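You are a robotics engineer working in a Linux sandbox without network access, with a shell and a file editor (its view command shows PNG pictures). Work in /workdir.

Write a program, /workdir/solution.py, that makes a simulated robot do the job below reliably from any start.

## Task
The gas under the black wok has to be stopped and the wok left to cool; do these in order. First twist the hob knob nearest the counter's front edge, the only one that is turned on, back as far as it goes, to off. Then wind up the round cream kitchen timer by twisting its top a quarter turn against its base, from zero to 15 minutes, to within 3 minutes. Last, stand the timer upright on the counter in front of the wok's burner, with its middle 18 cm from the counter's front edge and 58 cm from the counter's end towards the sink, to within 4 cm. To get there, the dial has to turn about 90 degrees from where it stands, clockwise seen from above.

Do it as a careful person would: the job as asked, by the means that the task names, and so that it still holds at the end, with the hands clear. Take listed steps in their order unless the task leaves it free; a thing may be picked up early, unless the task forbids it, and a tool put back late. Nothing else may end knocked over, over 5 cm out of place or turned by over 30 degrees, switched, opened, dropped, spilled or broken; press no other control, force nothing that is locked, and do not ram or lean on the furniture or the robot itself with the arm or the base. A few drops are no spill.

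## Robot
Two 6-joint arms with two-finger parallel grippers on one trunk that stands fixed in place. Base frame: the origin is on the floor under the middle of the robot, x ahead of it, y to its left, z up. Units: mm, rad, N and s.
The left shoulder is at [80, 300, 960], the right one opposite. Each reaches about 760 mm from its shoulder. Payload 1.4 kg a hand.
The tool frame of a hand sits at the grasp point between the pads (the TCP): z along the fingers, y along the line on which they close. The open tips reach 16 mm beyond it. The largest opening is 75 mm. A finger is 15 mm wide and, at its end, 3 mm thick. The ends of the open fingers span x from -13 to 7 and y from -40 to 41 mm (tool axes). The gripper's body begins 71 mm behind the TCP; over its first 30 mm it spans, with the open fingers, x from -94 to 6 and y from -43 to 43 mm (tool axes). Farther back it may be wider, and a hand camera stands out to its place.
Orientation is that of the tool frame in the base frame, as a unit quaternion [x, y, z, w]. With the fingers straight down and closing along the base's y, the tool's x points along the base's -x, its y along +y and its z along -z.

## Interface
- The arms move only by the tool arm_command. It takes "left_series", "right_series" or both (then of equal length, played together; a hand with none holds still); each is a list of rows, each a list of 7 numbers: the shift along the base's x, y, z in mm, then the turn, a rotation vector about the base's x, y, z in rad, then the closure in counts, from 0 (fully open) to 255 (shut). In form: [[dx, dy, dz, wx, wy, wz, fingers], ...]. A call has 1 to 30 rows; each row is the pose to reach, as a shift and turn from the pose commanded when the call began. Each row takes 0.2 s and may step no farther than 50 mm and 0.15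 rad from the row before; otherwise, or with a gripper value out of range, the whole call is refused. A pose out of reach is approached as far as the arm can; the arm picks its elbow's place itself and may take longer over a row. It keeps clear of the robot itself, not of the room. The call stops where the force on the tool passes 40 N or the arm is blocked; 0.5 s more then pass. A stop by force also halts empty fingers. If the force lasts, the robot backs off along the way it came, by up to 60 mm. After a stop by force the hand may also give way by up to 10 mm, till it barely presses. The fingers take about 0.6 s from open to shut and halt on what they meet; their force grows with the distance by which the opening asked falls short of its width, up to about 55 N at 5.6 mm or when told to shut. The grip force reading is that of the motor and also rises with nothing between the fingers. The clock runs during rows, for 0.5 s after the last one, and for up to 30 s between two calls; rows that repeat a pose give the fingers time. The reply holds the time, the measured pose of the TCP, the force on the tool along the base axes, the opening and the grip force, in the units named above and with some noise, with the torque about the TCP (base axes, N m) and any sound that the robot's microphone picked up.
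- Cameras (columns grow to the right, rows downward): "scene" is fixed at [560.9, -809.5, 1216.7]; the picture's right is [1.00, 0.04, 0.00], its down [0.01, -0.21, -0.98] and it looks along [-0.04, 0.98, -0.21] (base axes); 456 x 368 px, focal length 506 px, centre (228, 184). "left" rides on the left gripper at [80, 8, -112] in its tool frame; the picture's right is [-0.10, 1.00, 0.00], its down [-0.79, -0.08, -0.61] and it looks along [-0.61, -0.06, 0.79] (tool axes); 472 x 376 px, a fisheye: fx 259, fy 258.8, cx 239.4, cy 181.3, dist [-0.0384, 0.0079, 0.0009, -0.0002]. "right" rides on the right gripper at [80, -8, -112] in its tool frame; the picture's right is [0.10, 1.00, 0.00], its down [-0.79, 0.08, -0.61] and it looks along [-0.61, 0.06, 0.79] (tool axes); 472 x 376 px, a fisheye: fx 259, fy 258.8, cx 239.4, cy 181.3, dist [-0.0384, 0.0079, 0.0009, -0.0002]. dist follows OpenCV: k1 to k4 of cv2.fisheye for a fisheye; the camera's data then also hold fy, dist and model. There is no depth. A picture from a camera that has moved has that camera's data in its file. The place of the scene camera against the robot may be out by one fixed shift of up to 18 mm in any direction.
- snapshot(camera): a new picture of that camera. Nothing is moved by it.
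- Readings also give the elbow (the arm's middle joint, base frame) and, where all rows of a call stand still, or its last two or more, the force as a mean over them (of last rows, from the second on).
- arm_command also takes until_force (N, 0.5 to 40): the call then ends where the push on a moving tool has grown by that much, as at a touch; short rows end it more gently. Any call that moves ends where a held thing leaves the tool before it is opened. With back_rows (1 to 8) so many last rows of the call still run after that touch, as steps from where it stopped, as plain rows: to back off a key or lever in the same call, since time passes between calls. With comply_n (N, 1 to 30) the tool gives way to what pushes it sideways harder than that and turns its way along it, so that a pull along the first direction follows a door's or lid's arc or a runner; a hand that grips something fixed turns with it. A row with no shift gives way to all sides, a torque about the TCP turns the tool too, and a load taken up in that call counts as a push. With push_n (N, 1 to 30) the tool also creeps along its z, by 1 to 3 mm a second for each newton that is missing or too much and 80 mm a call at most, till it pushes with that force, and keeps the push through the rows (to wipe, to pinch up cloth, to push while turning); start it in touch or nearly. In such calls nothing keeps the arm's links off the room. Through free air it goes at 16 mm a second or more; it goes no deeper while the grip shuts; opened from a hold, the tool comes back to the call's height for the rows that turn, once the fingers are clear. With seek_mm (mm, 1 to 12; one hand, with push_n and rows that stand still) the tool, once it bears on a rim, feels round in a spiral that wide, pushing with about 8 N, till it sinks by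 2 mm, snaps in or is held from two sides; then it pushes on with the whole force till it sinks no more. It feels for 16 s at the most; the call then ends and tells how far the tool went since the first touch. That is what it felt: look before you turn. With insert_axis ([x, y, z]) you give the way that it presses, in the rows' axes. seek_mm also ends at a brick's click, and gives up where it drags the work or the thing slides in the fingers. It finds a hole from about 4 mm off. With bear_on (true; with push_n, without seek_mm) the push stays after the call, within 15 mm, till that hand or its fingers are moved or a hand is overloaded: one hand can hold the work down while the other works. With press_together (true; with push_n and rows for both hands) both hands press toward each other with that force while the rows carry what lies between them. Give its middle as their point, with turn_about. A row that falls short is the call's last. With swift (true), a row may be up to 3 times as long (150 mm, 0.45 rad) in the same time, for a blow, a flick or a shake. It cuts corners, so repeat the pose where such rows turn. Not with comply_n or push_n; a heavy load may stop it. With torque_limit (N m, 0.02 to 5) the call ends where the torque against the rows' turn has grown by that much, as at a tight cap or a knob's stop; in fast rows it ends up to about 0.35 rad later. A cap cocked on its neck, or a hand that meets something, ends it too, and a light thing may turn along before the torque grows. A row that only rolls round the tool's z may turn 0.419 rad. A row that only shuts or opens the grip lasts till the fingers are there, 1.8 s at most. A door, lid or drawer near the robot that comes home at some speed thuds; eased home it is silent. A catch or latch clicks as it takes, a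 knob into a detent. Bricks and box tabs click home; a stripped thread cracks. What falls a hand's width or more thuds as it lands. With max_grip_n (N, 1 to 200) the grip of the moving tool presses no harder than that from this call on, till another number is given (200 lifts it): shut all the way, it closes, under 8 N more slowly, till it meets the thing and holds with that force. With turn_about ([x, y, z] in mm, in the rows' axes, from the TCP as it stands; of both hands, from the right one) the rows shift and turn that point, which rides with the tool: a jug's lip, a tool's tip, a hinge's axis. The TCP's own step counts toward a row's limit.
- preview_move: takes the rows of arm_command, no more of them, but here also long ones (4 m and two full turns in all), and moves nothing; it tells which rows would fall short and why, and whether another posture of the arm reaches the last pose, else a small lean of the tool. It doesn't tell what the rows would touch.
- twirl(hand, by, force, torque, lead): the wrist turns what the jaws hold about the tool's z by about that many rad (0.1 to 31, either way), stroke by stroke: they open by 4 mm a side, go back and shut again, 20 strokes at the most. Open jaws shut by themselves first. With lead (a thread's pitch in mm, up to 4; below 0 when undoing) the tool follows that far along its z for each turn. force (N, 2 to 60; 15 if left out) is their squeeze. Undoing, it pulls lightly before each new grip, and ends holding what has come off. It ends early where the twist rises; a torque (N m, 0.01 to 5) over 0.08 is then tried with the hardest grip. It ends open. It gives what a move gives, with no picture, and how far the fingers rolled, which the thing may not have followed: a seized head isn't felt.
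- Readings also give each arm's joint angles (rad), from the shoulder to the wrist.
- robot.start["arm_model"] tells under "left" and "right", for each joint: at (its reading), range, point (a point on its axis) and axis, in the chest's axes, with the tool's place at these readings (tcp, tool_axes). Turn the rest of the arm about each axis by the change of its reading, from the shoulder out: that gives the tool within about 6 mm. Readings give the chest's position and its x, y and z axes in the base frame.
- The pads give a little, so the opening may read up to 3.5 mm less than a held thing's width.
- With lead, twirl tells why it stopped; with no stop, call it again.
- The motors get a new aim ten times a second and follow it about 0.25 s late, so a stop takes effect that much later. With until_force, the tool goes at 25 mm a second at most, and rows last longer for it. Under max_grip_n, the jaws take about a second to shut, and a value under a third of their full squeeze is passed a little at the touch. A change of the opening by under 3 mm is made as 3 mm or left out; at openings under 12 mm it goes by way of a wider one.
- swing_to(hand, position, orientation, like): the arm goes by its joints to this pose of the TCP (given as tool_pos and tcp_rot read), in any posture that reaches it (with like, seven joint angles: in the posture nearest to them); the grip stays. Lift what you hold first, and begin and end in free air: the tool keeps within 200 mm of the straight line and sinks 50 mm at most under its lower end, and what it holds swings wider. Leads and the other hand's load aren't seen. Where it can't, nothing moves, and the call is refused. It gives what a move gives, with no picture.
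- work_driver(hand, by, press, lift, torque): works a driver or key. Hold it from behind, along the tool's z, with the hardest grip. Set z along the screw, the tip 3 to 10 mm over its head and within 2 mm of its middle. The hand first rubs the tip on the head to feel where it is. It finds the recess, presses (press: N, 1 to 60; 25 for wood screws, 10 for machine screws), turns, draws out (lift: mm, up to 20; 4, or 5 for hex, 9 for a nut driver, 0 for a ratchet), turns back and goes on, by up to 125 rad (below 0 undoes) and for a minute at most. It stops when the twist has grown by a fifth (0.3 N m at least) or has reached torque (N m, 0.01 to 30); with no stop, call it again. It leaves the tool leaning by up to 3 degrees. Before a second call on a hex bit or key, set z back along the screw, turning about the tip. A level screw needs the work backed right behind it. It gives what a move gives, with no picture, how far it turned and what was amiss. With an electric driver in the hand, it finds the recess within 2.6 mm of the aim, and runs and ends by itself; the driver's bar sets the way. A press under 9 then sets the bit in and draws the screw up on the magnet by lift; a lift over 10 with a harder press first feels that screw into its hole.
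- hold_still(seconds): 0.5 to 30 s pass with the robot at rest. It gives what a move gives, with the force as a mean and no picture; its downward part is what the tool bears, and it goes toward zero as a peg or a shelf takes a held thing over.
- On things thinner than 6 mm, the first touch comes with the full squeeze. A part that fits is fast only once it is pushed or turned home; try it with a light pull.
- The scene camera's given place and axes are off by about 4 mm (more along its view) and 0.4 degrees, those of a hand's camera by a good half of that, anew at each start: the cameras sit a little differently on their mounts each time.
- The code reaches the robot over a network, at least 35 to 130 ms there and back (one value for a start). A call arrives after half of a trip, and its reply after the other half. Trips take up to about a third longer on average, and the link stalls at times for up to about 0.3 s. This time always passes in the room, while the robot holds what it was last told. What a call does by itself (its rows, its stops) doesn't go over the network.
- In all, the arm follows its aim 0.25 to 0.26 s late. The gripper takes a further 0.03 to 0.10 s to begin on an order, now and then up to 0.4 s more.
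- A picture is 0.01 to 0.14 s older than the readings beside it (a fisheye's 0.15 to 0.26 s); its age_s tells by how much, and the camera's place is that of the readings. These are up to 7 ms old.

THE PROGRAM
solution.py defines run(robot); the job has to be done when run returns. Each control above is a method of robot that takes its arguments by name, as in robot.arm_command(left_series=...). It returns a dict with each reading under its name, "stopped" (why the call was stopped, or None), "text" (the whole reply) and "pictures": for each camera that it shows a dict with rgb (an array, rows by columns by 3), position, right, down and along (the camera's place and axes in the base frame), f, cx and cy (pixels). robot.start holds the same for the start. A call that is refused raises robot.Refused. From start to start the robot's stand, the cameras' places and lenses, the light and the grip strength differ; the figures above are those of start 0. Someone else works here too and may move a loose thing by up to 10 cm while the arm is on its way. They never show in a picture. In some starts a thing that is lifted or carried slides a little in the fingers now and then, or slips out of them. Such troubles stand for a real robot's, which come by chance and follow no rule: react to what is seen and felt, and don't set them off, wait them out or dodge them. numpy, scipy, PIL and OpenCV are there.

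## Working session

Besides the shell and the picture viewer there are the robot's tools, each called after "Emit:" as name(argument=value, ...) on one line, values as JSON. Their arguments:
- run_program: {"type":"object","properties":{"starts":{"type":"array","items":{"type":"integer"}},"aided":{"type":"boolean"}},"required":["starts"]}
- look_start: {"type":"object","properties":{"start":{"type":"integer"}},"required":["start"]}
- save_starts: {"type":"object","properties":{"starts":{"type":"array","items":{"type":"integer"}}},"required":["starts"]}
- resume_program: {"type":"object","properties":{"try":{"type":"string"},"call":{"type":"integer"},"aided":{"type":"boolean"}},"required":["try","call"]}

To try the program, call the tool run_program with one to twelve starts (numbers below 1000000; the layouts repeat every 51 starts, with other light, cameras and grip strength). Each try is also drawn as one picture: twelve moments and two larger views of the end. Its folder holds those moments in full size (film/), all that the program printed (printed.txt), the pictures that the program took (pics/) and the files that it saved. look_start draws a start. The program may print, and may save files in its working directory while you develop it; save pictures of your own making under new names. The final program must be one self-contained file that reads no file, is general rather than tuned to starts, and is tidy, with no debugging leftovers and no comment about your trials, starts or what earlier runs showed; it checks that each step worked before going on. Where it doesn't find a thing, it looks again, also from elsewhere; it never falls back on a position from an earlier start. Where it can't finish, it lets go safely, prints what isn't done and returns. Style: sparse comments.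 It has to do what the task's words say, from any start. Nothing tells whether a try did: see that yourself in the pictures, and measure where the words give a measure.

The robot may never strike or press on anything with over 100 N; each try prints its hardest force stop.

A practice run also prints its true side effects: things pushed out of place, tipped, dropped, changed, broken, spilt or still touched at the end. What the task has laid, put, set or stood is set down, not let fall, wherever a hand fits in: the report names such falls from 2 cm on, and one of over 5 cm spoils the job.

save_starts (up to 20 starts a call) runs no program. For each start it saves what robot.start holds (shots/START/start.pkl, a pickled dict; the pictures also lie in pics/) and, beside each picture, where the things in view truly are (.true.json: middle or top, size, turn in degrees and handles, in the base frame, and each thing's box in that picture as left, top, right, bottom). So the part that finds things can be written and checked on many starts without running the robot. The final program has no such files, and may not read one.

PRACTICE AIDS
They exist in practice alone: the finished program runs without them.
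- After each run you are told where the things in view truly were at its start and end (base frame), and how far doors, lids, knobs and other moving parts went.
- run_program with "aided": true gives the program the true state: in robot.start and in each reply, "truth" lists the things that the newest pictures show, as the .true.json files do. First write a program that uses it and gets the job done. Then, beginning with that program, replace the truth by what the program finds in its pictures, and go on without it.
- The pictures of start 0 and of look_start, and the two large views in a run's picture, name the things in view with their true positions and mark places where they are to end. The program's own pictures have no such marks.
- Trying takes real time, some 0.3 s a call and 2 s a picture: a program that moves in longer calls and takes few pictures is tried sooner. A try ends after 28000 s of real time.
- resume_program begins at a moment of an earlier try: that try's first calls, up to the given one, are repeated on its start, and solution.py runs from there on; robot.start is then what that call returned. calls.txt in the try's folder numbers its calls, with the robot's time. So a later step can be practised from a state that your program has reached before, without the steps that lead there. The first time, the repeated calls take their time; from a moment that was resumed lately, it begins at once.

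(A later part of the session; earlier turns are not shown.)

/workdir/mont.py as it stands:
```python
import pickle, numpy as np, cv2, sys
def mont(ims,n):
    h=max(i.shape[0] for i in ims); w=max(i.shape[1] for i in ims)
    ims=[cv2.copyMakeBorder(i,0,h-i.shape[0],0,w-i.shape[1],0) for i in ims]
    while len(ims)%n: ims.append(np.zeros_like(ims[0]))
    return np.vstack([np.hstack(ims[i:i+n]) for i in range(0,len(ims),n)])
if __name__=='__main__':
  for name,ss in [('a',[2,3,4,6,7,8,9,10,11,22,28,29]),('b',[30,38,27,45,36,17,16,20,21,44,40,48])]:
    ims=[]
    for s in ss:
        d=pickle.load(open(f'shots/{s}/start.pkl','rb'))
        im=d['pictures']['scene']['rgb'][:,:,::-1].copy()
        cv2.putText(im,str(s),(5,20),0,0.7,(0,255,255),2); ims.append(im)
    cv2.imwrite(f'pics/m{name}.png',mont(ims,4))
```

```bash
cd /workdir && cat main.py
```

```text
"""Turn the gas off, wind the kitchen timer to 15 minutes and stand it in front of the wok.

The right hand works the knob, the left hand the timer. Both are steered by their own cameras:
the knob and the timer are found by fitting their known shapes, and fitted anew as a hand closes in.
Lengths are in mm, angles in degrees unless they are rotation vectors.
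"""
from collections import namedtuple

import cv2
import numpy as np
from scipy import ndimage
from scipy.spatial.transform import Rotation

FROM_FRONT, FROM_END = 180, 580
DIAL_AIM, DIAL_RANGE = 95, (81, 103)  # the dial runs back while the timer is being placed
HOB_THICKNESS = 6
SEAM, BAND_TOP = 34.5, 50.5
UP = np.array([0.0, 0.0, 1.0])

# The open gripper in the left hand's picture, in pixels from the centre; mirrored for the right.
GRIPPER = np.array([(90, 200), (135, 150), (182, 80), (158, 30), (118, -10), (72, -48), (56, -48),
                    (56, 72), (-14, 80), (-14, 104), (-48, 104), (-48, -36), (-76, -36), (-168, 72),
                    (-168, 88), (-120, 150), (-60, 200)])

# Poses to look from: place of the hand, heading, tilt.
RIGHT_LOOKOUTS = [((400, -280, 1120), 0, 35), ((370, -330, 1130), 8, 42), ((420, -240, 1110), -8, 38)]
EDGE_LOOKOUTS = [((440, 180, 1060), -65, 28), ((460, 240, 1080), -75, 34)]
LEFT_LOOKOUTS = [((380, 190, 1130), -45, 40), ((330, 250, 1090), -10, 38), ((350, 100, 1110), -25, 42)]
REST = {"left": ((330, 300, 1050), -10, 25), "right": ((300, -340, 1050), 0, 20)}


class Setback(Exception):
    """A step went wrong and may be tried again."""


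class Unfinished(Exception):
    """The job cannot go on."""


def unit(v):
    return v / (np.linalg.norm(v, axis=-1, keepdims=True) + 1e-12)


def turn(rotvec):
    return Rotation.from_rotvec(rotvec).as_matrix()


def radial(angle):
    return np.stack([np.cos(angle), np.sin(angle), np.zeros_like(angle)], -1)


def soft(x, scale):
    return x / (np.abs(x) + scale)


def pointing(heading, tilt):
    """Tool axes for fingers that lean from straight down towards the heading and close level."""
    return Rotation.from_euler("ZY", [heading, 180 - tilt], degrees=True).as_matrix()


def sample(image, pixels):
    count = pixels.size // 2
    padded = np.zeros((-(-count // 1024) * 1024, 2), np.float32)
    padded[:count] = pixels.reshape(-1, 2)
    values = cv2.remap(image, padded.reshape(-1, 1024, 2), None, cv2.INTER_LINEAR)
    return values.reshape(len(padded), -1)[:count].reshape(pixels.shape[:-1] + image.shape[2:])


class View:
    """A hand camera's picture. Its tones are log brightness, warmth, purple and 'not hidden'."""

    def __init__(self, picture, side):
        self.rgb = np.asarray(picture["rgb"], np.float32)
        self.pos = np.array(picture["position"], float)
        self.axes = Rotation.from_matrix(np.transpose([picture[k] for k in ("right", "down", "along")])).as_matrix()
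        self.focal = np.array([picture["f"], picture["fy"]])
        self.centre = np.array([picture["cx"], picture["cy"]])
        self.lens = np.r_[np.array(picture["dist"])[::-1], 1]
        self.free = np.zeros(self.rgb.shape[:2], np.float32)
        cv2.circle(self.free, [int(c) for c in self.centre], 262, 1, -1)
        gripper = GRIPPER * [1 if side == "left" else -1, 1] + self.centre
        cv2.fillPoly(self.free, [gripper.astype(np.int32)], 0)
        self.free[:2] = self.free[-2:] = self.free[:, :2] = self.free[:, -2:] = 0
        mix = np.float32([[1 / 3, 1, 0.5], [1 / 3, 0, -1], [1 / 3, -1, 0.5]])
        tones = np.log(cv2.GaussianBlur(self.rgb, (0, 0), 0.6) + 10) @ mix
        self.tones = np.dstack([tones[..., 0], cv2.GaussianBlur(tones[..., 1:], (0, 0), 0.8), self.free])

    def pixel(self, points):
        local = (points - self.pos) @ self.axes
        off_axis = np.hypot(local[..., 0], local[..., 1]) + 1e-9
        angle = np.arctan2(off_axis, local[..., 2])
        bent = angle * np.polyval(self.lens, angle * angle)
        return local[..., :2] * (bent / off_axis)[..., None] * self.focal + self.centre

    def ray(self, pixels):
        flat = (pixels - self.centre) / self.focal
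        angle = bent = np.hypot(flat[..., 0], flat[..., 1])[..., None] + 1e-9
        for _ in range(6):
            angle = bent / np.polyval(self.lens, angle * angle)
        return np.concatenate([flat * np.sin(angle) / bent, np.cos(angle)], -1) @ self.axes.T

    def at(self, points):
        return sample(self.tones, self.pixel(points))

    def line_votes(self, turns):
        """How well the picture's straight lines follow the room's axes under each small turn."""
        grey = cv2.GaussianBlur(self.tones[..., 0], (0, 0), 0.8)
        slopes = [cv2.Sobel(grey, -1, 1, 0) / 8, cv2.Sobel(grey, -1, 0, 1) / 8]
        edges = cv2.Canny(*[(s * 2000).astype(np.int16) for s in slopes], 20, 40, L2gradient=True)
        row, col = np.nonzero(edges * self.free)
        pixels, slope = np.c_[col, row], np.dstack(slopes)[row, col]
        strength = np.minimum(np.linalg.norm(slope, axis=1) / 0.04, 1)
        rays = self.ray(pixels)
        across = unit(self.ray(pixels + unit(slope)) - rays)
        count, bins = len(turns), 2520
        votes = np.zeros((count,) * 3)
        for a, b, c in ((0, 1, 2), (1, 2, 0), (2, 0, 1)):
            fit = (across * unit(np.cross(np.eye(3)[a], rays))).sum(1)
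            keep = (np.abs(fit) > 0.95) & (np.abs(rays[:, a]) < 0.96)
            ray, weight = rays[keep], np.tile((np.sign(fit) * strength)[keep], count)
            sharpness = np.zeros((count, count))
            for i, about_b in enumerate(turns):
                angle = np.arctan2(ray[:, c] - about_b * ray[:, a], ray[:, b] + turns[:, None] * ray[:, a])
                cell = ((angle + np.pi) * 400).astype(int) + bins * np.arange(count)[:, None]
                fan = np.bincount(cell.ravel(), weight, bins * count).reshape(count, bins).astype(float)
                sharpness[i] = (cv2.GaussianBlur(fan, (7, 1), 1.0) ** 2).sum(1)
            votes += np.moveaxis(sharpness[None], (0, 1, 2), (a, b, c)) / np.sqrt(np.median(sharpness) + 1)
        return ndimage.gaussian_filter(votes, 0.7)


# An upright round thing: both rims as (radius, height, rounding), and how a fit of it is scored.
Shape = namedtuple("Shape", "bottom top score good")


def facing(view, feet, radius):
    to = view.pos - feet
    half = np.arccos(np.minimum(radius / np.hypot(to[:, :1], to[:, 1:2]), 0.99))
    return np.arctan2(to[:, 1:2], to[:, :1]), half


def outline(view, feet, shape):
    """Points and outward normals of the silhouette's top, bottom and two sides, for each foot."""
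    face, half = facing(view, feet, shape.bottom[0])
    spread = np.linspace(-1, 1, 15)
    parts = []
    for (radius, height, rounding), sign in ((shape.top, 1), (shape.bottom, -1)):
        height = height - sign * rounding
        far_side = (view.pos[2] - feet[:, 2:] - height) * sign > 0
        angle = np.where(far_side, face + np.pi + (np.pi - half) * spread, face + half * spread)
        rim = feet[:, None] + (radius - rounding) * radial(angle) + height * UP
        normal = unit(np.cross(radial(angle + np.pi / 2), rim - view.pos))
        normal *= np.sign((normal * (radial(angle) + sign * UP)).sum(-1, keepdims=True))
        parts.append((rim + rounding * normal, normal))
    radii = np.linspace(shape.bottom[0], shape.top[0], 8)[:, None]
    heights = np.linspace(shape.bottom[2] + 3, shape.top[1] - shape.top[2] - 3, 8)[:, None]
    for side in (-1, 1):
        normal = radial(face + side * half)
        parts.append((feet[:, None] + radii * normal + heights * UP, normal))
    return parts


def arc(view, feet, radius, height, count=15, share=0.8):
    """Points on the near side of a level ring, and the way up from them as the camera sees it."""
    face, half = facing(view, feet, radius)
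    angle = face + half * share * np.linspace(-1, 1, count)
    points = feet[:, None] + radius * radial(angle) + height * UP
    upward = unit(np.cross(radial(angle + np.pi / 2), points - view.pos))
    return points, upward * np.sign(upward[..., 2:])


def edge_strength(view, part, gap, contrast):
    points, normal = part
    inner, outer = view.at(points - gap * normal), view.at(points + gap * normal)
    seen = inner[..., 3] * outer[..., 3]
    return (contrast(inner, outer) * seen).sum(1) / (seen.sum(1) + 1.5)


def knob_score(view, feet, gap):
    """A plain dark body on a plain lighter ground."""
    parts = outline(view, feet, KNOB)
    ground = np.concatenate([view.at(points + (gap + 4) * normal) for points, normal in parts[1:]], 1)
    body = np.concatenate([view.at(arc(view, feet, 17, z, 5, 0.55)[0]) for z in (7, 13, 19)], 1)[..., 0]
    level = ground[..., 0].mean(1, keepdims=True)

    def darker(inner, outer):
        return soft(np.exp(outer[..., 0] - level) - np.exp(inner[..., 0] - level), 0.2)

    top, bottom, left, right = [edge_strength(view, part, gap, darker) for part in parts]
    return (0.6 * top + bottom + 1.5 * np.minimum(left, right) + 0.5 * soft(level[:, 0] - body.mean(1), 0.5)
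            - 0.7 * soft(ground[..., 0].std(1), 0.3) - 0.3 * soft(body.std(1), 0.2) - ground[..., 1].std(1))


def timer_score(view, feet, gap):
    """A cream cap, a white band and a dark seam over a smooth base."""

    def differs(inner, outer):
        return soft(np.linalg.norm((inner - outer)[..., :3] * [1, 1.5, 1.5], axis=-1), 0.2)

    def around(height):
        points, upward = arc(view, feet, 31, height)
        return [view.at(points + step * max(gap, 1.5) * upward) for step in (1, 0, -1)]

    top, bottom, left, right = [edge_strength(view, part, gap, differs) for part in outline(view, feet, TIMER)]
    band, seam, base = around(SEAM)
    cap, _, band_top = around(BAND_TOP)
    wall = np.stack([view.at(arc(view, feet, 31, z, 9)[0])[..., 0] for z in (8, 15, 22, 29)], 1)
    cap_ring = view.at(arc(view, feet, 31, 56)[0])[..., 0]
    return (1.2 * top + 0.3 * bottom + 1.3 * np.sqrt(left * right)
            + 1.1 * soft((np.minimum(band, base) - seam)[..., 0], 0.1).mean(1)
            + 0.8 * soft((band - base)[..., 0], 0.2).mean(1)
            + 0.2 * soft((base - band)[..., 1], 0.08).mean(1)
            + 0.5 * soft((cap - band_top)[..., 1], 0.05).mean(1)
            - 0.4 * soft(np.abs(np.diff(cap_ring, 2)), 0.05).mean(1)
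            - 1.6 * soft(np.abs(np.diff(wall, axis=1)), 0.1).mean((1, 2)))


KNOB = Shape((17.5, 0, 2), (17, 26.5, 1), knob_score, 1.1)
TIMER = Shape((31, 0, 5), (31, 61.5, 8), timer_score, 0.9)


def refine(view, shape, foot):
    radius, middle = shape.bottom[0], shape.top[1] / 2 * UP
    cube = np.stack(np.meshgrid(*[np.arange(-2, 3)] * 3), -1).reshape(-1, 3)
    for scale in (0.08, 0.05, 0.03, 0.015):
        sight = foot + middle - view.pos
        sideways = unit(np.cross(sight, UP))
        feet = foot + scale * cube @ [0.6 * sight, radius * sideways, radius * np.cross(unit(sight), sideways)]
        scores = shape.score(view, feet, max(scale * radius, 0.9 * np.linalg.norm(sight) / view.focal[0]))
        foot = feet[scores.argmax()]
    return scores.max(), foot


def search(view, shape, low, high, tries=6):
    """Fits of the shape with its foot in the box from low to high, as (score, foot), the best first."""
    radius, middle = shape.bottom[0], shape.top[1] / 2 * UP
    rows, cols = view.free.shape
    feet = []
    for distance in 3 * radius * 1.12 ** np.arange(26):
        step = max(1.5, view.focal[0] * radius / distance / 7)
        pixels = np.stack(np.meshgrid(np.arange(0, cols, step), np.arange(0, rows, step)), -1).reshape(-1, 2)
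        some = view.pos + distance * view.ray(pixels[sample(view.free, pixels) > 0.5]) - middle
        aside = np.linalg.norm((some - view.pos)[:, :2], axis=1) > 1.6 * radius
        feet.append(some[((some > low) & (some < high)).all(1) & aside])
    feet = np.concatenate(feet)
    if not len(feet):
        return []
    scores = np.concatenate([shape.score(view, feet[i:i + 3000], radius / 9) for i in range(0, len(feet), 3000)])
    fits = []
    while len(fits) < tries and np.isfinite(scores.max()):
        foot = feet[scores.argmax()]
        fits.append(refine(view, shape, foot))
        sight = foot + middle - view.pos
        beside = np.linalg.norm(np.cross(feet - foot, unit(sight)), axis=1)
        scores[(beside < 0.4 * radius) & (np.abs((feet - foot) @ sight) < 0.2 * sight @ sight)] = -np.inf
    return sorted((fit for fit in fits if fit[0] > shape.good), key=lambda fit: -fit[0])


def find_near(view, shape, foot, slack):
    box = np.array([slack, slack, 25])
    fits = search(view, shape, foot - box, foot + box)
    return fits[0][1] if fits else None


def find_front_knob(view):
    """The foot of the nearest knob that has another one in a row behind it."""
    feet = [foot for _, foot in search(view, KNOB, [450, -450, 870], [1000, -50, 945], 16)]
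    in_row = [a for a in feet if any(b[0] > a[0] + 70 and abs(b[1] - a[1]) < 15 for b in feet)]
    if not in_row:
        return None
    front = min(foot[0] for foot in in_row)
    return next(foot for foot in in_row if foot[0] < front + 60)


def knob_pointer(view, foot):
    """The heading of the white mark on the knob; when off, it points to the wall."""
    headings = np.arange(-180, 180, 3)
    spokes = foot + np.arange(7, 16)[:, None, None] * radial(np.radians(headings)) + KNOB.top[1] * UP
    return headings[view.at(spokes)[..., 0].mean(0).argmax()]


def flame_burns(view):
    red, green, blue = np.moveaxis(view.rgb, 2, 0)
    row, col = np.nonzero((blue > 120) & (blue > 2.2 * red) & (blue > 1.4 * green))
    over_hob = view.ray(np.c_[col, row])[:, 1] > 0.1
    return over_hob.sum() > 25


def find_border(view, axis, along, height):
    """Where the wooden top begins, counted along x or y, seen from above the wood. None if unclear."""
    across = view.pos[axis] + np.arange(-240, 60, 2.0)
    points = np.full((len(across), len(along), 3), float(height))
    points[..., axis], points[..., 1 - axis] = across[:, None], along
    tones = view.at(points)
    warmth = np.ma.masked_array(tones[..., 1], tones[..., 3] < 1)
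    warmth = np.ma.minimum(warmth, np.percentile(warmth.filled(0), 75))
    steps = np.array([np.ma.median(warmth[i + 1:i + 9].mean(0) - warmth[i - 8:i].mean(0))
                      if warmth[i - 8:i + 9].count() > 4 * len(along) else 0
                      for i in range(8, len(across) - 8)], float)
    return across[8 + np.nanargmax(steps)] if np.nanmax(steps) > 0.08 else None


def read_dial(view, foot, expected):
    """The dial's angle from the red index and the numerals, or None if the index is out of sight."""
    angles, heights = np.arange(-62, 62.1, 0.5), np.arange(54, 24, -0.5)
    face = facing(view, foot[None], 31)[0][0]
    strip = view.at(foot + 31 * radial(face + np.radians(angles)) + heights[:, None, None] * UP)
    red = (strip[..., 1] + strip[..., 2])[heights < 32].mean(0)
    red = ndimage.uniform_filter1d(red - ndimage.median_filter(red, 31), 4) * (np.abs(angles) < 52)
    if red.max() < 0.15:
        return None
    index = angles[red.argmax()]
    band = strip[heights > 41, :, 0]
    ink = (ndimage.grey_closing(band, (21, 1)) - band)[10:23].mean(0)
    ink = np.maximum(ink - np.median(ink), 0)
    blots = ndimage.gaussian_filter1d(ink, 9) * np.sqrt(np.cos(np.radians(angles)))
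    phase = max(np.arange(0, 60, 0.5), key=lambda p: np.interp(index - p + 60 * np.arange(-2, 3), angles, blots, 0, 0).sum())
    # The numerals are 60 degrees apart; only the zero is a single, narrow digit.
    narrow = {}
    for k in (-1, 0, 1):
        place = index - phase + 60 * k
        if abs(place) < 45:
            near = np.abs(angles - place) < 13
            weights = np.maximum(ink[near] - 0.25 * ink[near].max(), 1e-6)
            narrow[k] = np.cov(angles[near], aweights=weights, ddof=0) < 2.7 ** 2
    tens = min(range(-1, 5), key=lambda m: abs(phase + 60 * m - expected)
               + 200 * sum(is_zero != (m + k == 0) for k, is_zero in narrow.items()))
    return phase + 60 * tens


class Hand:
    def __init__(self, robot, side):
        self.robot, self.side = robot, side
        self.yaw_axis = np.array([60.0, 300.0 if side == "left" else -300.0])
        self.closure = 0
        self.votes = np.zeros((33, 33, 33))
        self.skew = np.eye(3)  # from the tool's axes as read to its true ones
        self.note(robot.start)

    def note(self, reply):
        self.pos = np.array(reply[self.side + "_tool_pos"], float)
        self.rot = Rotation.from_quat(reply[self.side + "_tcp_rot"]).as_matrix()
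        self.width = reply[self.side + "_grip_width"]

    def bearing(self, place):
        """Heading and distance of a place from this arm's root."""
        x, y = place[:2] - self.yaw_axis
        return np.degrees(np.arctan2(y, x)), np.hypot(x, y)

    def move(self, shift=(0, 0, 0), spin=(0, 0, 0), step=25, spin_step=0.12, **options):
        count = int(np.clip(np.ceil(max(np.linalg.norm(shift) / step, np.linalg.norm(spin) / spin_step)), 1, 29))
        rows = [(np.r_[shift, spin] * min(i / count, 1)).tolist() + [self.closure] for i in range(1, count + 2)]
        reply = self.robot.arm_command(**{self.side + "_series": rows}, **options)
        self.note(reply)
        return reply["stopped"]

    def go(self, pos, rot, step=25, within=2.0):
        """The joints are soft, so what is still missing is asked for again."""
        for _ in range(3):
            stopped = self.move(pos - self.pos, Rotation.from_matrix(rot @ self.rot.T).as_rotvec(), step)
            miss = np.linalg.norm(pos - self.pos)
            if stopped or miss > 30:
                raise Setback(f"the {self.side} hand was held up")
            if miss < within:
                break

    def visit(self, place, heading, tilt):
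        self.go(np.array(place, float), pointing(heading, tilt), 30, 15)

    def grip(self, closure, **options):
        self.closure = closure
        self.move(**options)

    def rise(self):
        """Let go and draw back from the counter."""
        self.grip(0)
        if self.pos[2] < 1015:
            self.move(-self.rot[:, 2] * min(110, (1030 - self.pos[2]) / max(-self.rot[2, 2], 0.3)), step=15)

    def look(self):
        """A picture, with the camera's axes set right by the straight lines of the room."""
        view = View(self.robot.snapshot(camera=self.side)["pictures"][self.side], self.side)
        turns = np.radians(np.linspace(-8, 8, 33))
        self.votes = view.line_votes(turns) + 0.7 * ndimage.gaussian_filter(self.votes, 2)
        self.skew = turn(turns[np.array(np.unravel_index(self.votes.argmax(), self.votes.shape))])
        view.axes, view.pos = self.skew @ view.axes, self.pos + self.skew @ (view.pos - self.pos)
        return view

    def look_for(self, finder, lookouts):
        for lookout in lookouts:
            self.visit(*lookout)
            found = finder(self.look())
            if found is not None:
                return found
        return None

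    def close_in(self, shape, foot, offset, rot, slack=25, step=15):
        """Go to an offset from a thing and look, until it is where it was thought to be."""
        for _ in range(3):
            self.go(foot + offset, rot, step)
            view = self.look()
            before, foot = foot, find_near(view, shape, foot, slack)
            if foot is None:
                raise Setback("it was lost from sight")
            if np.linalg.norm(foot - before) < 8:
                break
        return foot, view


class Job:
    def __init__(self, robot):
        self.left, self.right = Hand(robot, "left"), Hand(robot, "right")
        self.knob = self.timer = self.front = self.end = self.height = None
        self.dial = 0
        self.open_steps = ["turn the gas off", "wind the timer", "stand the timer in its place"]

    def work(self):
        for hand in (self.left, self.right):
            hand.go(np.r_[hand.pos[:2], 1030], pointing(0, 0), within=15)
        self.stop_gas()
        self.measure_counter()
        self.set_timer()

    def stop_gas(self):
        hand = self.right
        for _ in range(4):
            try:
                if self.knob is None:
                    self.knob = hand.look_for(find_front_knob, RIGHT_LOOKOUTS)
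                if self.knob is None:
                    raise Unfinished("no row of knobs is in sight")
                self.view_knob()
                turned = self.turn_knob()
                hand.rise()
                view = self.view_knob()
                if not flame_burns(view) and (abs(knob_pointer(view, self.knob)) < 14 or turned < 10):
                    self.open_steps.pop(0)
                    return
            except Setback as setback:
                print("knob:", setback)
                hand.rise()
                self.knob = None
        raise Unfinished("the knob could not be brought to its stop")

    def view_knob(self):
        self.right.visit(self.knob + [-170, -25, 150], 5, 34)
        view = self.right.look()
        self.knob = find_front_knob(view)
        if self.knob is None:
            raise Setback("it was lost from sight")
        return view

    def turn_knob(self):
        """Strokes anticlockwise until a fresh grip gains nothing more; returns the angle turned."""
        hand, hold = self.right, 24 * UP
        rot = pointing(1, np.interp(hand.bearing(self.knob)[1], [600, 675], [44, 56]))
        for standoff in (90, 40, 0):
            self.knob, _ = hand.close_in(KNOB, self.knob, hold - standoff * rot[:, 2], rot)
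        self.height = self.knob[2] - HOB_THICKNESS
        turned = 0
        for _ in range(9):
            hand.go(self.knob + hold, rot, 10)
            hand.grip(255, max_grip_n=20)
            if not 30 < hand.width < 39:
                raise Setback("the fingers missed it")
            before = hand.rot
            stalled = hand.move(spin=np.radians(30) * UP, spin_step=0.053, torque_limit=0.25)
            gained = Rotation.from_matrix(hand.rot @ before.T).as_rotvec(degrees=True)[2]
            turned += gained
            hand.grip(0)
            if stalled and gained < 6:
                hand.go(self.knob + hold, rot, 10, 10)
                return turned
        raise Setback("no stop was felt")

    def measure_counter(self):
        beside_hob = self.knob[0] + np.arange(-120, 200, 4)
        self.end = self.right.look_for(lambda view: find_border(view, 1, beside_hob, self.height), RIGHT_LOOKOUTS)
        self.right.visit(*REST["right"])
        self.front = self.left.look_for(
            lambda view: find_border(view, 0, view.pos[1] - np.arange(80, 330, 4), self.height), EDGE_LOOKOUTS)
        if self.end is None or self.front is None:
            raise Unfinished("the counter's edges were not found")

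    def locate_timer(self):
        def finder(view):
            fits = search(view, TIMER, [self.front, self.end, self.height - 25],
                          [self.front + 310, self.end + 750, self.height + 25], 12)
            return fits[0][1] if fits else None

        self.timer = self.left.look_for(finder, LEFT_LOOKOUTS)
        if self.timer is None:
            self.timer = self.right.look_for(finder, RIGHT_LOOKOUTS)
            self.right.visit(*REST["right"])
        if self.timer is None:
            raise Unfinished("the timer is not in sight")

    def set_timer(self):
        """Look at the timer and do what it needs next, until it is both wound and in its place."""
        goal = np.array([self.front + FROM_FRONT, self.end + FROM_END])
        bench = goal - [90, 0]  # clear of the wok, and near enough for a grip from above
        for _ in range(16):
            try:
                if self.timer is None:
                    self.locate_timer()
                rot, view = self.face_timer()
                reading = read_dial(view, self.timer, self.dial)
                if reading is not None:
                    self.dial = reading
                wound = reading is not None and DIAL_RANGE[0] < reading < DIAL_RANGE[1]
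                self.open_steps = ["wind the timer"] * (not wound) + ["stand the timer in its place"]
                if wound and np.linalg.norm(self.timer[:2] - goal) < 14:
                    self.open_steps = []
                    return
                if wound:
                    self.carry(rot, goal)
                elif np.linalg.norm(self.timer[:2] - bench) > 28:
                    self.carry(rot, bench)
                elif reading is None:
                    self.twist(90, -18)
                else:
                    self.twist(reading - DIAL_AIM + 2 * np.sign(reading - DIAL_AIM), 38)
                    self.dial = DIAL_AIM
            except Setback as setback:
                print("timer:", setback)
                self.left.rise()
                self.timer = None
        raise Unfinished("too many tries with the timer")

    def face_timer(self):
        """The far part of the counter needs a flat approach, which passes under the wok's handle."""
        hand = self.left
        heading, distance = hand.bearing(self.timer)
        rot = hand.skew.T @ pointing(heading, np.interp(distance, [400, 500], [45, 55]))
        if np.linalg.norm(hand.pos - self.timer - SEAM * UP + 75 * rot[:, 2]) > 45:
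            self.timer, _ = hand.close_in(TIMER, self.timer, SEAM * UP - 130 * rot[:, 2], rot, 120, 25)
        self.timer, view = hand.close_in(TIMER, self.timer, SEAM * UP - 70 * rot[:, 2], rot)
        return rot, view

    def hold_timer(self):
        self.left.grip(255, max_grip_n=200)
        self.check_hold()

    def check_hold(self):
        if not 57.5 < self.left.width < 65:
            raise Setback("it is not between the fingers")

    def carry(self, rot, place):
        """Held at the seam, the dial and the base cannot turn against each other."""
        hand = self.left
        self.timer, _ = hand.close_in(TIMER, self.timer, SEAM * UP - 35 * rot[:, 2], rot, 15, 10)
        hand.go(self.timer + SEAM * UP, rot, 10)
        self.hold_timer()
        level = hand.pos[2]
        for stop, step in ((hand.pos[:2], 6), (place, 15)):
            hand.go(np.r_[stop, level + 22], rot, step, 3)
            self.check_hold()
        hand.move(-22 * UP, step=5)
        for _ in range(5):
            above = hand.pos[2]
            hand.move(-8 * UP, step=4)
            self.check_hold()
            if above - hand.pos[2] < 3 and hand.pos[2] < level + 10:
                break
        self.timer = hand.pos - SEAM * UP
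        hand.grip(0)
        hand.go(self.timer + SEAM * UP - 70 * rot[:, 2], rot, 12, 20)

    def twist(self, angle, press):
        """Turn the timer's top from above: pressed down its base stays, lifted it turns along."""
        hand = self.left
        heading = hand.bearing(self.timer)[0] - angle / 2
        self.timer, _ = hand.close_in(TIMER, self.timer, 115 * UP, hand.skew.T @ pointing(heading, 22), 30)
        rot = hand.skew.T @ pointing(heading, 10)
        self.timer, _ = hand.close_in(TIMER, self.timer, 90 * UP, rot, 20)
        hand.go(self.timer + 59 * UP, rot, 8)
        self.hold_timer()
        hand.move(-press * UP, step=6)
        hand.move(spin=np.radians(angle) * hand.skew.T @ UP, spin_step=0.085)
        hand.move((press - 6) * UP, step=6)
        hand.grip(0)
        hand.go(self.timer + 110 * UP, hand.rot, 10, 15)

    def withdraw(self):
        for hand in (self.left, self.right):
            hand.rise()
            try:
                hand.visit(*REST[hand.side])
            except Setback as setback:
                print(setback)


def run(robot):
    job = Job(robot)
    try:
        job.work()
    except (Unfinished, Setback, robot.Refused) as problem:
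        print(f"Stopped: {problem}. Not done: {', '.join(job.open_steps)}.")
    job.withdraw()
    if not job.open_steps:
        print(f"Gas off; the timer stands in its place and shows {job.dial / 6:.1f} minutes.")
```

```bash
cd /workdir && cat dev.py lv.py; ls; ls runs | tail -30; cat t15.py
```

```text
# ---- development harness (logging only)
import pickle as _pk, traceback as _tb
np.set_printoptions(precision=1, suppress=True, linewidth=200)
_run, _LOG, _F = run, [], open('detail.txt', 'w')
def _p(*a): print(*a, file=_F, flush=True)
class _Proxy:
    def __init__(s, r):
        s.r, s.start, s.Refused, s.known, s.last = r, r.start, r.Refused, {}, r.start; s.up(r.start)
    def up(s, r):
        for t in r.get('truth', []): s.known[t['name']] = t
    def arm_command(s, **k):
        r = s.r.arm_command(**k); s.last = r; h = 'left' if 'left_series' in k else 'right'; row = k[h + '_series'][-1]
        _p('  t%.0f' % r['t'], h[0], np.array(row[:3]), np.degrees(row[3:6]), row[6], '->', r[h + '_tool_pos'], 'F', r[h + '_wrist_force'], 'w', r[h + '_grip_width'], r['stopped'] or '',
           *[l for l in r['text'].split('\n') if not l.startswith(('left_', 'right_', 'chest', 't:', 'left joints', 'right joints', 'stopped'))])
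        return r
    def snapshot(s, camera):
        r = s.r.snapshot(camera=camera); s.up(r)
        _LOG.append(dict(side=camera, pic=r['pictures'][camera], known=dict(s.known), tcp=s.last[camera + '_tool_pos'], t=s.last['t'], calls=[]))
        a = s.known.get('kitchen timer')
        _p('SNAP', len(_LOG) - 1, camera, a and (a['centre'], a['yaw'], a['tilt']), s.known.get('dial', {}).get('now'), s.known.get('hob front left knob', {}).get('now'))
        return r
def _wrap(name, show):
    f = globals()[name]
    def g(*a, **k):
        out = f(*a, **k); _p('   ', name, show(a, out)); return out
    globals()[name] = g
_search = search
def search(view, shape, low, high, tries=6):
    fits = _search(view, shape._replace(good=-9), low, high, tries)
    _LOG[-1]['calls'].append(('knob' if shape is KNOB else 'timer', low, high, fits))
    _p('    search', ' | '.join('%.2f %s' % f for f in fits[:4]))
    return [f for f in fits if f[0] > shape.good]
for _n in ('find_front_knob', 'knob_pointer', 'flame_burns', 'find_border', 'read_dial'): _wrap(_n, lambda a, o: o)
_look = Hand.look
def _look2(self):
    v = _look(self); _LOG[-1].update(pos=v.pos, axes=v.axes); _p('    skew', Rotation.from_matrix(self.skew).as_rotvec(degrees=True)); return v
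Hand.look = _look2
def _trace(n):
    f = getattr(Job, n)
    def g(self, *a): _p('==', n, *[x for x in a if np.size(x) < 4]); return f(self, *a)
    setattr(Job, n, g)
for _n in ('view_knob', 'turn_knob', 'measure_counter', 'locate_timer', 'face_timer', 'carry', 'twist', 'withdraw'): _trace(_n)
def run(robot):
    try: _run(_Proxy(robot))
    finally: _pk.dump(_LOG, open('log.pkl', 'wb'))
import sys,pickle,cv2,numpy as np
from mont import mont
ims=[]
for spec in sys.argv[2:]:
    run,ids=spec.split(':'); L=pickle.load(open('runs/%s/log.pkl'%run,'rb'))
    for i in ids.split(','):
        for k in (range(int(i.split('-')[0]),int(i.split('-')[1])+1) if '-' in i else [int(i)]):
            if k>=len(L): continue
            im=L[k]['pic']['rgb'][::-1,::-1,::-1].copy(); cv2.putText(im,'%s %d'%(run[9:],k),(5,20),0,0.6,(0,255,255),2); ims.append(im)
cv2.imwrite('pics/m.png',mont(ims,int(sys.argv[1])))
cam.py
dev.py
ds.py
e1.py
e2.py
e3.py
e4.py
e5.py
e6.py
e7.py
e8.py
gm.py
kin.py
lv.py
main.py
mk.py
mont.py
mrun.py
msn.py
ov.py
per.py
per2.py
pics
runs
shots
solution.py
start0
stiff.py
t1.py
t10.py
t11.py
t12.py
t13.py
t14.py
t15.py
t2.py
t3.py
t4.py
t5.py
t6.py
t7.py
t8.py
t9.py
tab.py
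tf.pkl
views.pkl
xlib.py
z.py
002_start1
005_start0
006_start0
007_start0
008_start0
009_start3
010_start0
010_start1
010_start2
011_start0
012_start0
013_start1
014_start0
015_start1
016_start10
016_start11
016_start22
016_start28
016_start3
016_start4
016_start6
016_start7
016_start8
016_start9
017_start10
017_start6
017_start7
from main import *; from ds import views
import pickle,time
np.set_printoptions(precision=1,suppress=True,linewidth=200)
from kin import ori
print(np.abs(pointing(-30,50)-ori(-30,50)).max())
cur=None
for run,tag,n,p,r,w in pickle.load(open('views.pkl','rb')):
    if tag not in('R1','K0','K0after','L1','T75','T70','R1after','Vopen'): continue
    v=View(p,n); tcp=np.array(r['state'][n+'_tool_pos']); v.axes=turn(w)@v.axes; v.pos=tcp+turn(w)@(v.pos-tcp)
    K=np.array(r['known']['hob front left knob']['centre'][:2]+[911.]); T=np.array(r['known']['kitchen timer']['centre'][:2]+[905.])
    if run!=cur: print('\n',run,end=' '); cur=run
    t=time.time()
    if tag in('R1','K0','K0after'):
        f=find_front_knob(v); print(tag,None if f is None else (f-K,knob_pointer(v,f),flame_burns(v)),end=' ')
    if tag=='R1after': print('end',find_border(v,1,K[0]+np.arange(-120,200,4),905)-(K[1]-145),end=' ')
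    if tag=='Vopen': print('front',find_border(v,0,v.pos[1]-np.arange(80,330,4),905)-(K[0]-345),end=' ')
    if tag=='L1':
        fits=search(v,TIMER,[K[0]-345,K[1]-145,880],[K[0]-35,K[1]+600,930],12); print(tag,[(round(s,2),f-T) for s,f in fits[:1]],[round(s,2) for s,f in fits if np.linalg.norm(f-T)>50][:1],end=' ')
    if tag in('T75','T70'):
        f=find_near(v,TIMER,T,25); print(read_dial(v,f,0),r['known']['dial']['now'],end='|')
```

```bash
cd /workdir && python lv.py 3 017_start7:6-8 017_start10:6-8 017_start6:6-8; cat runs/017_start10/detail.txt | cut -c1-220 | head -120
```

```text
  t1 l [ 0.   0.  -2.9] [0.3 0.3 0. ] 0 -> [306.9, 300.5, 1032.7] F [0.3, 0.3, 1.5] w 75.0 
  t2 r [ 0.   0.  -3.8] [ 0.3 -0.1  0.3] 0 -> [237.3, -463.1, 1031.2] F [1.6, -0.4, 1.5] w 75.0 
  t5 r [162.7 183.1  88.8] [  0.3 -35.1   0.1] 0 -> [397.6, -279.4, 1116.9] F [-0.8, -0.9, -2.2] w 75.0 
SNAP 0 right ([490.0, -50.0, 922.0], -90.0, 0) 0.0 90.0
    skew [ 2.  -0.5 -1.5]
    search 1.95 [1094.3 -249.5  874.4] | 1.94 [ 922.6 -251.9  890.3] | 1.94 [1087.  -249.4  876.7] | 1.94 [ 787.1 -252.6  896.7]
    find_front_knob [ 663.  -251.8  898.2]
== view_knob
  t8 r [ 95.4   2.6 -68.7] [-0.4  0.4  4.3] 0 -> [492.6, -276.2, 1049.9] F [-8.1, -0.1, -5.1] w 75.0 
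SNAP 1 right ([490.0, -50.0, 922.0], -90.0, 0) 0.0 90.0
    skew [ 1.5 -0.5 -1.5]
    search 1.88 [ 782.5 -255.2  902. ] | 1.87 [ 784.3 -254.9  900.4] | 1.83 [ 928.7 -253.9  892.3] | 1.83 [ 921.1 -254.5  895.1]
    find_front_knob [ 655.6 -255.4  906.1]
== turn_knob
  t11 r [100.5  19.7 -55. ] [  0.5 -10.   -3. ] 0 -> [593.1, -258.6, 998.4] F [-2.0, -0.4, 0.2] w 75.0 
  t12 r [-0.   2.1 -3.5] [ 0.2  0.9 -0.7] 0 -> [593.9, -256.3, 993.5] F [0.5, -1.3, 0.9] w 75.0 
SNAP 2 right ([490.0, -50.0, 922.0], -90.0, 0) 0.0 90.0
    skew [ 1.5 -0.5 -1.5]
    search 1.68 [ 655.  -252.2  907.2] | 1.68 [ 655.4 -252.4  906.8] | 1.38 [ 666.8 -252.1  897.6] | 0.67 [ 652.5 -252.4  896.7]
  t14 r [ 33.4   3.6 -33.5] [-0.   0.   0.1] 0 -> [624.7, -253.0, 959.5] F [-5.8, -1.0, -1.6] w 75.0 
  t15 r [2.6 0.3 0.5] [-0.  -0.6  0.1] 0 -> [628.6, -252.4, 961.0] F [-7.3, -0.3, -1.8] w 75.0 
SNAP 3 right ([490.0, -50.0, 922.0], -90.0, 0) 0.0 90.0
    skew [ 2.  -0.5 -1. ]
    search 1.47 [ 659.  -250.4  905.2] | 1.42 [ 658.3 -250.5  906. ] | 1.13 [ 659.8 -250.4  902.8] | 0.59 [ 632.5 -252.5  919.5]
  t17 r [ 30.4   2.  -31.8] [0.1 0.1 0.2] 0 -> [658.9, -249.6, 929.3] F [-6.6, -0.3, -0.7] w 75.0 
SNAP 4 right ([490.0, -50.0, 922.0], -90.0, 0) 0.0 90.0
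    skew [ 1.5 -1.  -1.5]
    search 1.38 [ 657.9 -251.3  906.6] | 1.38 [ 657.8 -251.4  906.6] | 1.38 [ 658.6 -251.3  906.4] | 0.99 [ 657.4 -251.4  904.5]
  t19 r [-1.  -1.7  1.3] [-0.2  0.  -0.1] 0 -> [659.7, -250.2, 930.8] F [-4.2, -0.9, -0.8] w 75.0 
  t20 r [-1.8 -1.1 -0.2] [-0.   0.3  0.1] 0 -> [658.9, -251.2, 931.4] F [-6.4, -0.4, -1.2] w 75.0 
  t24 r [0 0 0] [0. 0. 0.] 255 -> [660.0, -253.7, 929.4] F [-0.7, 0.0, -0.4] w 34.7 
  t26 r [0. 0. 0.] [ 0.  0. 30.] 255 -> [660.4, -251.8, 929.0] F [-4.7, 0.2, -0.4] w 34.7 
  t28 r [0 0 0] [0. 0. 0.] 0 -> [659.1, -252.4, 931.1] F [-6.3, -0.1, -2.1] w 74.8 
  t30 r [-1.2  1.1 -0.5] [  0.3   0.1 -29.8] 0 -> [663.6, -250.9, 927.2] F [0.7, -0.2, -0.4] w 74.8 
  t31 r [-5.7 -0.4  3.4] [-0.3  1.1 -1.1] 0 -> [659.1, -251.3, 927.6] F [0.4, -1.2, -1.2] w 74.8 
  t32 r [-1.2 -0.   3. ] [-0.1  0.   0.2] 0 -> [654.5, -252.1, 927.5] F [1.7, -0.1, -0.9] w 74.8 
  t36 r [0 0 0] [0. 0. 0.] 255 -> [651.6, -253.3, 928.1] F [1.5, 0.1, 0.5] w 35.3 
  t39 r [0. 0. 0.] [ 0.  0. 30.] 255 -> [652.9, -255.3, 927.5] F [-13.4, 0.0, -0.3] w 35.3 
  t40 r [0 0 0] [0. 0. 0.] 0 -> [651.3, -254.4, 929.7] F [-4.6, 0.1, -1.2] w 75.0 
  t42 r [6.6 3.1 0.9] [  0.9  -1.4 -28.5] 0 -> [656.8, -249.8, 928.0] F [5.0, 0.1, 0.2] w 75.0 
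  t43 r [ 1.1 -1.5  2.6] [-0.1 -0.4 -1.5] 0 -> [656.9, -251.8, 928.7] F [5.2, 0.3, -1.1] w 75.0 
  t44 r [1.  0.5 1.9] [-0.1 -0.2  0.1] 0 -> [658.5, -250.7, 932.5] F [-2.6, -0.8, -1.5] w 75.0 
  t48 r [0 0 0] [0. 0. 0.] 255 -> [658.8, -253.0, 934.7] F [5.6, 0.0, 1.3] w 33.9 
  t51 r [0. 0. 0.] [ 0.  0. 30.] 255 -> [659.4, -251.6, 934.4] F [-6.6, 0.7, 0.1] w 33.9 
  t53 r [0 0 0] [0. 0. 0.] 0 -> [659.5, -250.9, 936.8] F [0.0, -0.3, -0.5] w 75.0  heard: click
  t55 r [-1.6 -0.4 -6.2] [ -0.1   0.7 -28.8] 0 -> [659.6, -250.6, 927.6] F [5.2, 0.1, 0.3] w 75.0 
  t56 r [-1.7 -0.7  3. ] [-0.3 -0.1 -1.3] 0 -> [657.7, -250.5, 927.9] F [5.5, -0.6, 0.8] w 75.0 
  t57 r [ 0.2 -0.8  2.7] [-0.  -0.2  0.1] 0 -> [656.8, -251.0, 927.7] F [-0.9, -0.9, -3.2] w 75.0 
  t61 r [0 0 0] [0. 0. 0.] 255 -> [655.2, -253.3, 932.4] F [5.1, 0.3, 0.6] w 35.0 
  t62 r [0. 0. 0.] [ 0.  0. 30.] 255 -> [656.4, -255.6, 933.0] F [6.6, -0.4, 1.2] w 34.7 stopped in row 3 (right hand): the torque grew by the amount asked; the commanded pose is now the measured one
  t64 r [0 0 0] [0. 0. 0.] 0 -> [656.3, -255.1, 932.7] F [-0.2, 0.3, 0.2] w 74.5 
  t65 r [ 1.6  3.8 -2.1] [ 0.3 -0.1 -2. ] 0 -> [656.9, -253.4, 933.9] F [-6.8, -1.0, -1.0] w 74.5 
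  t66 r [0 0 0] [0. 0. 0.] 0 -> [657.0, -253.4, 933.9] F [-6.7, -1.3, -1.7] w 74.5 
  t68 r [-76.5  -2.   79.1] [0. 0. 0.] 0 -> [583.4, -253.8, 1007.5] F [4.0, 0.1, 1.4] w 74.5 
== view_knob
  t70 r [-95.5 -22.5  49.1] [-0.7  9.7  3.5] 0 -> [486.1, -275.8, 1052.9] F [0.3, 0.5, -1.9] w 74.5 
SNAP 5 right ([490.0, -50.0, 922.0], -90.0, 0) 0.0 0.1
    skew [ 1.5 -0.5 -1.5]
    search 1.88 [ 770.6 -256.2  906.5] | 1.88 [ 770.8 -256.1  907. ] | 1.88 [ 660.2 -254.3  901.2] | 1.86 [ 655.8 -255.   903.7]
    find_front_knob [ 660.2 -254.3  901.2]
    flame_burns False
    knob_pointer 3
== measure_counter
  t73 r [-86.1  -4.2  67.1] [ 0.4 -1.5 -4.4] 0 -> [401.3, -280.0, 1121.6] F [-0.4, -0.8, -2.5] w 74.5 
SNAP 6 right ([490.0, -50.0, 922.0], -90.0, 0) 0.0 0.1
    skew [ 2.  -0.5 -1.5]
    find_border -400.39449064582135
  t75 r [-101.3  -60.   -71.6] [-0.3 15.  -0.5] 0 -> [300.2, -339.4, 1055.5] F [5.3, 0.2, 3.6] w 74.5 
  t78 l [ 133.1 -120.5   27.3] [-15.6 -24.7 -63.6] 0 -> [438.9, 181.6, 1059.9] F [-4.6, 1.0, -2.8] w 75.0 
SNAP 7 left ([490.0, -50.0, 922.0], -90.0, 0) 0.0 0.1
    skew [-1.5  1.5  0. ]
    find_border 314.52317845217544
== locate_timer
  t80 l [-58.9   8.4  70.1] [-10.5  -6.8  19.5] 0 -> [379.5, 186.0, 1126.8] F [2.0, -0.7, 3.8] w 75.0 
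SNAP 8 left ([490.0, -50.0, 922.0], -90.0, 0) 0.0 0.1
    skew [-1.   2.5 -0.5]
    search 1.09 [500.  197.3 860.5] | 0.96 [525.2 194.9 824.2] | 0.89 [491.8 -47.9 908.2] | 0.69 [459.2 240.6 942.6]
== face_timer
  t83 l [  19.5   31.7 -152.5] [ -4.4 -12.2  33.1] 0 -> [400.8, 221.0, 978.4] F [0.9, 0.2, 2.0] w 75.0 
  t84 l [-1.8 -3.3 -4.1] [-0.3  0.4 -0.2] 0 -> [398.7, 217.1, 975.4] F [-0.1, 1.4, 1.4] w 75.0 
SNAP 9 left ([490.0, -50.0, 922.0], -90.0, 0) 0.0 0.1
    skew [-1.   2.5 -1.5]
    search 0.45 [393.4 236.3 844.8] | 0.40 [380.  230.1 855.6] | 0.36 [368.1 266.3 873.3] | 0.35 [372.5 257.6 868.5]
  t86 l [0 0 0] [0. 0. 0.] 0 -> [398.4, 217.0, 975.1] F [0.1, 1.0, 1.1] w 75.0 
  t88 l [-70.2  13.9  54.9] [0. 0. 0.] 0 -> [328.2, 231.7, 1023.8] F [0.6, 1.4, -2.3] w 75.0 
== locate_timer
  t90 l [ 51.8 -41.7 106.2] [  4.8  11.4 -32.1] 0 -> [379.4, 188.3, 1132.4] F [-5.1, 0.9, -7.8] w 75.0 
SNAP 10 left ([490.0, -50.0, 922.0], -90.0, 0) 0.0 0.1
    skew [-1.  3. -1.]
    search 1.10 [513.7 185.1 840.6] | 0.90 [485.3 -41.6 912.2] | 0.69 [460.8 231.3 938. ] | 0.67 [475.  192.5 869.2]
== face_timer
  t93 l [  30.8   18.8 -181.8] [ -5.5 -13.2  31.1] 0 -> [409.6, 208.7, 954.8] F [-3.4, 0.3, 0.0] w 75.0 
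  t94 l [ 0.6 -1.6 -4.2] [-0.   0.   0.2] 0 -> [410.9, 207.4, 951.0] F [0.2, 1.0, 2.1] w 75.0 
SNAP 11 left ([490.0, -50.0, 922.0], -90.0, 0) 0.0 0.1
    skew [-0.5  3.  -0.5]
    search 0.47 [393.1 205.9 824.3] | 0.35 [626.6 157.6 829.4] | 0.32 [381.5 272.8 849.6] | 0.28 [656.1 259.9 844. ]
  t96 l [0 0 0] [0. 0. 0.] 0 -> [410.8, 207.3, 950.9] F [-0.4, 0.7, 2.9] w 75.0 
  t98 l [-87.5  19.1  63.9] [0. 0. 0.] 0 -> [323.7, 227.3, 1006.9] F [0.4, 0.8, -1.7] w 75.0 
== locate_timer
  t100 l [ 56.3 -37.3 123.1] [  5.5  13.3 -31.5] 0 -> [378.9, 187.8, 1136.4] F [0.4, -0.1, 0.4] w 75.0 
SNAP 12 left ([490.0, -50.0, 922.0], -90.0, 0) 0.0 0.1
    skew [-0.5  3.  -0.5]
    search 1.07 [513.6 187.4 843.6] | 0.92 [488.  -42.6 908.6] | 0.64 [461.8 202.7 912.6] | 0.63 [393.3 190.8 948.9]
== face_timer
  t104 l [  31.4   22.7 -182.9] [ -6.1 -13.   31.1] 0 -> [412.0, 211.3, 956.0] F [0.1, 0.1, 2.2] w 75.0 
  t105 l [-1.7 -0.8 -2.5] [0.2 0.1 0.6] 0 -> [409.4, 209.9, 951.7] F [-0.7, 0.9, 1.4] w 75.0 
  t106 l [0.9 0.6 1.8] [ 0.  -0.2 -0.2] 0 -> [409.4, 210.5, 951.6] F [-1.8, 1.0, -0.2] w 75.0 
SNAP 13 left ([490.0, -50.0, 922.0], -90.0, 0) 0.0 0.1
    skew [-0.5  3.  -1. ]
    search 0.48 [389.2 206.6 825.6] | 0.48 [665.  154.1 821.8] | 0.44 [402.2 211.4 819.2] | 0.40 [466.5 211.8 869.3]
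  t107 l [0 0 0] [0. 0. 0.] 0 -> [409.5, 210.5, 951.6] F [-2.0, 0.3, 0.1] w 75.0 
  t110 l [-87.3  19.3  64. ] [0. 0. 0.] 0 -> [323.5, 229.6, 1010.9] F [1.3, 0.4, -1.5] w 75.0 
== locate_timer
  t112 l [ 56.5 -39.6 119.1] [  5.8  12.8 -31.5] 0 -> [379.1, 189.7, 1134.8] F [-1.0, -0.3, -1.7] w 75.0 
SNAP 14 left ([490.0, -50.0, 922.0], -90.0, 0) 0.0 0.1
    skew [-0.5  3.  -0.5]
    search 1.01 [506.4 191.1 853. ] | 0.87 [484.8 -40.2 910.7] | 0.66 [329.4  68.6 869.9] | 0.64 [437.3 242.7 960.2]
== face_timer
  t115 l [  24.9   23.8 -170.5] [ -5.5 -12.1  31.2] 0 -> [404.8, 214.1, 967.1] F [1.0, 0.7, 1.6] w 75.0 
  t116 l [-0.8 -0.6 -2.8] [0.2 0.1 0.4] 0 -> [402.8, 213.8, 963.6] F [0.2, 0.2, 1.8] w 75.0 
```

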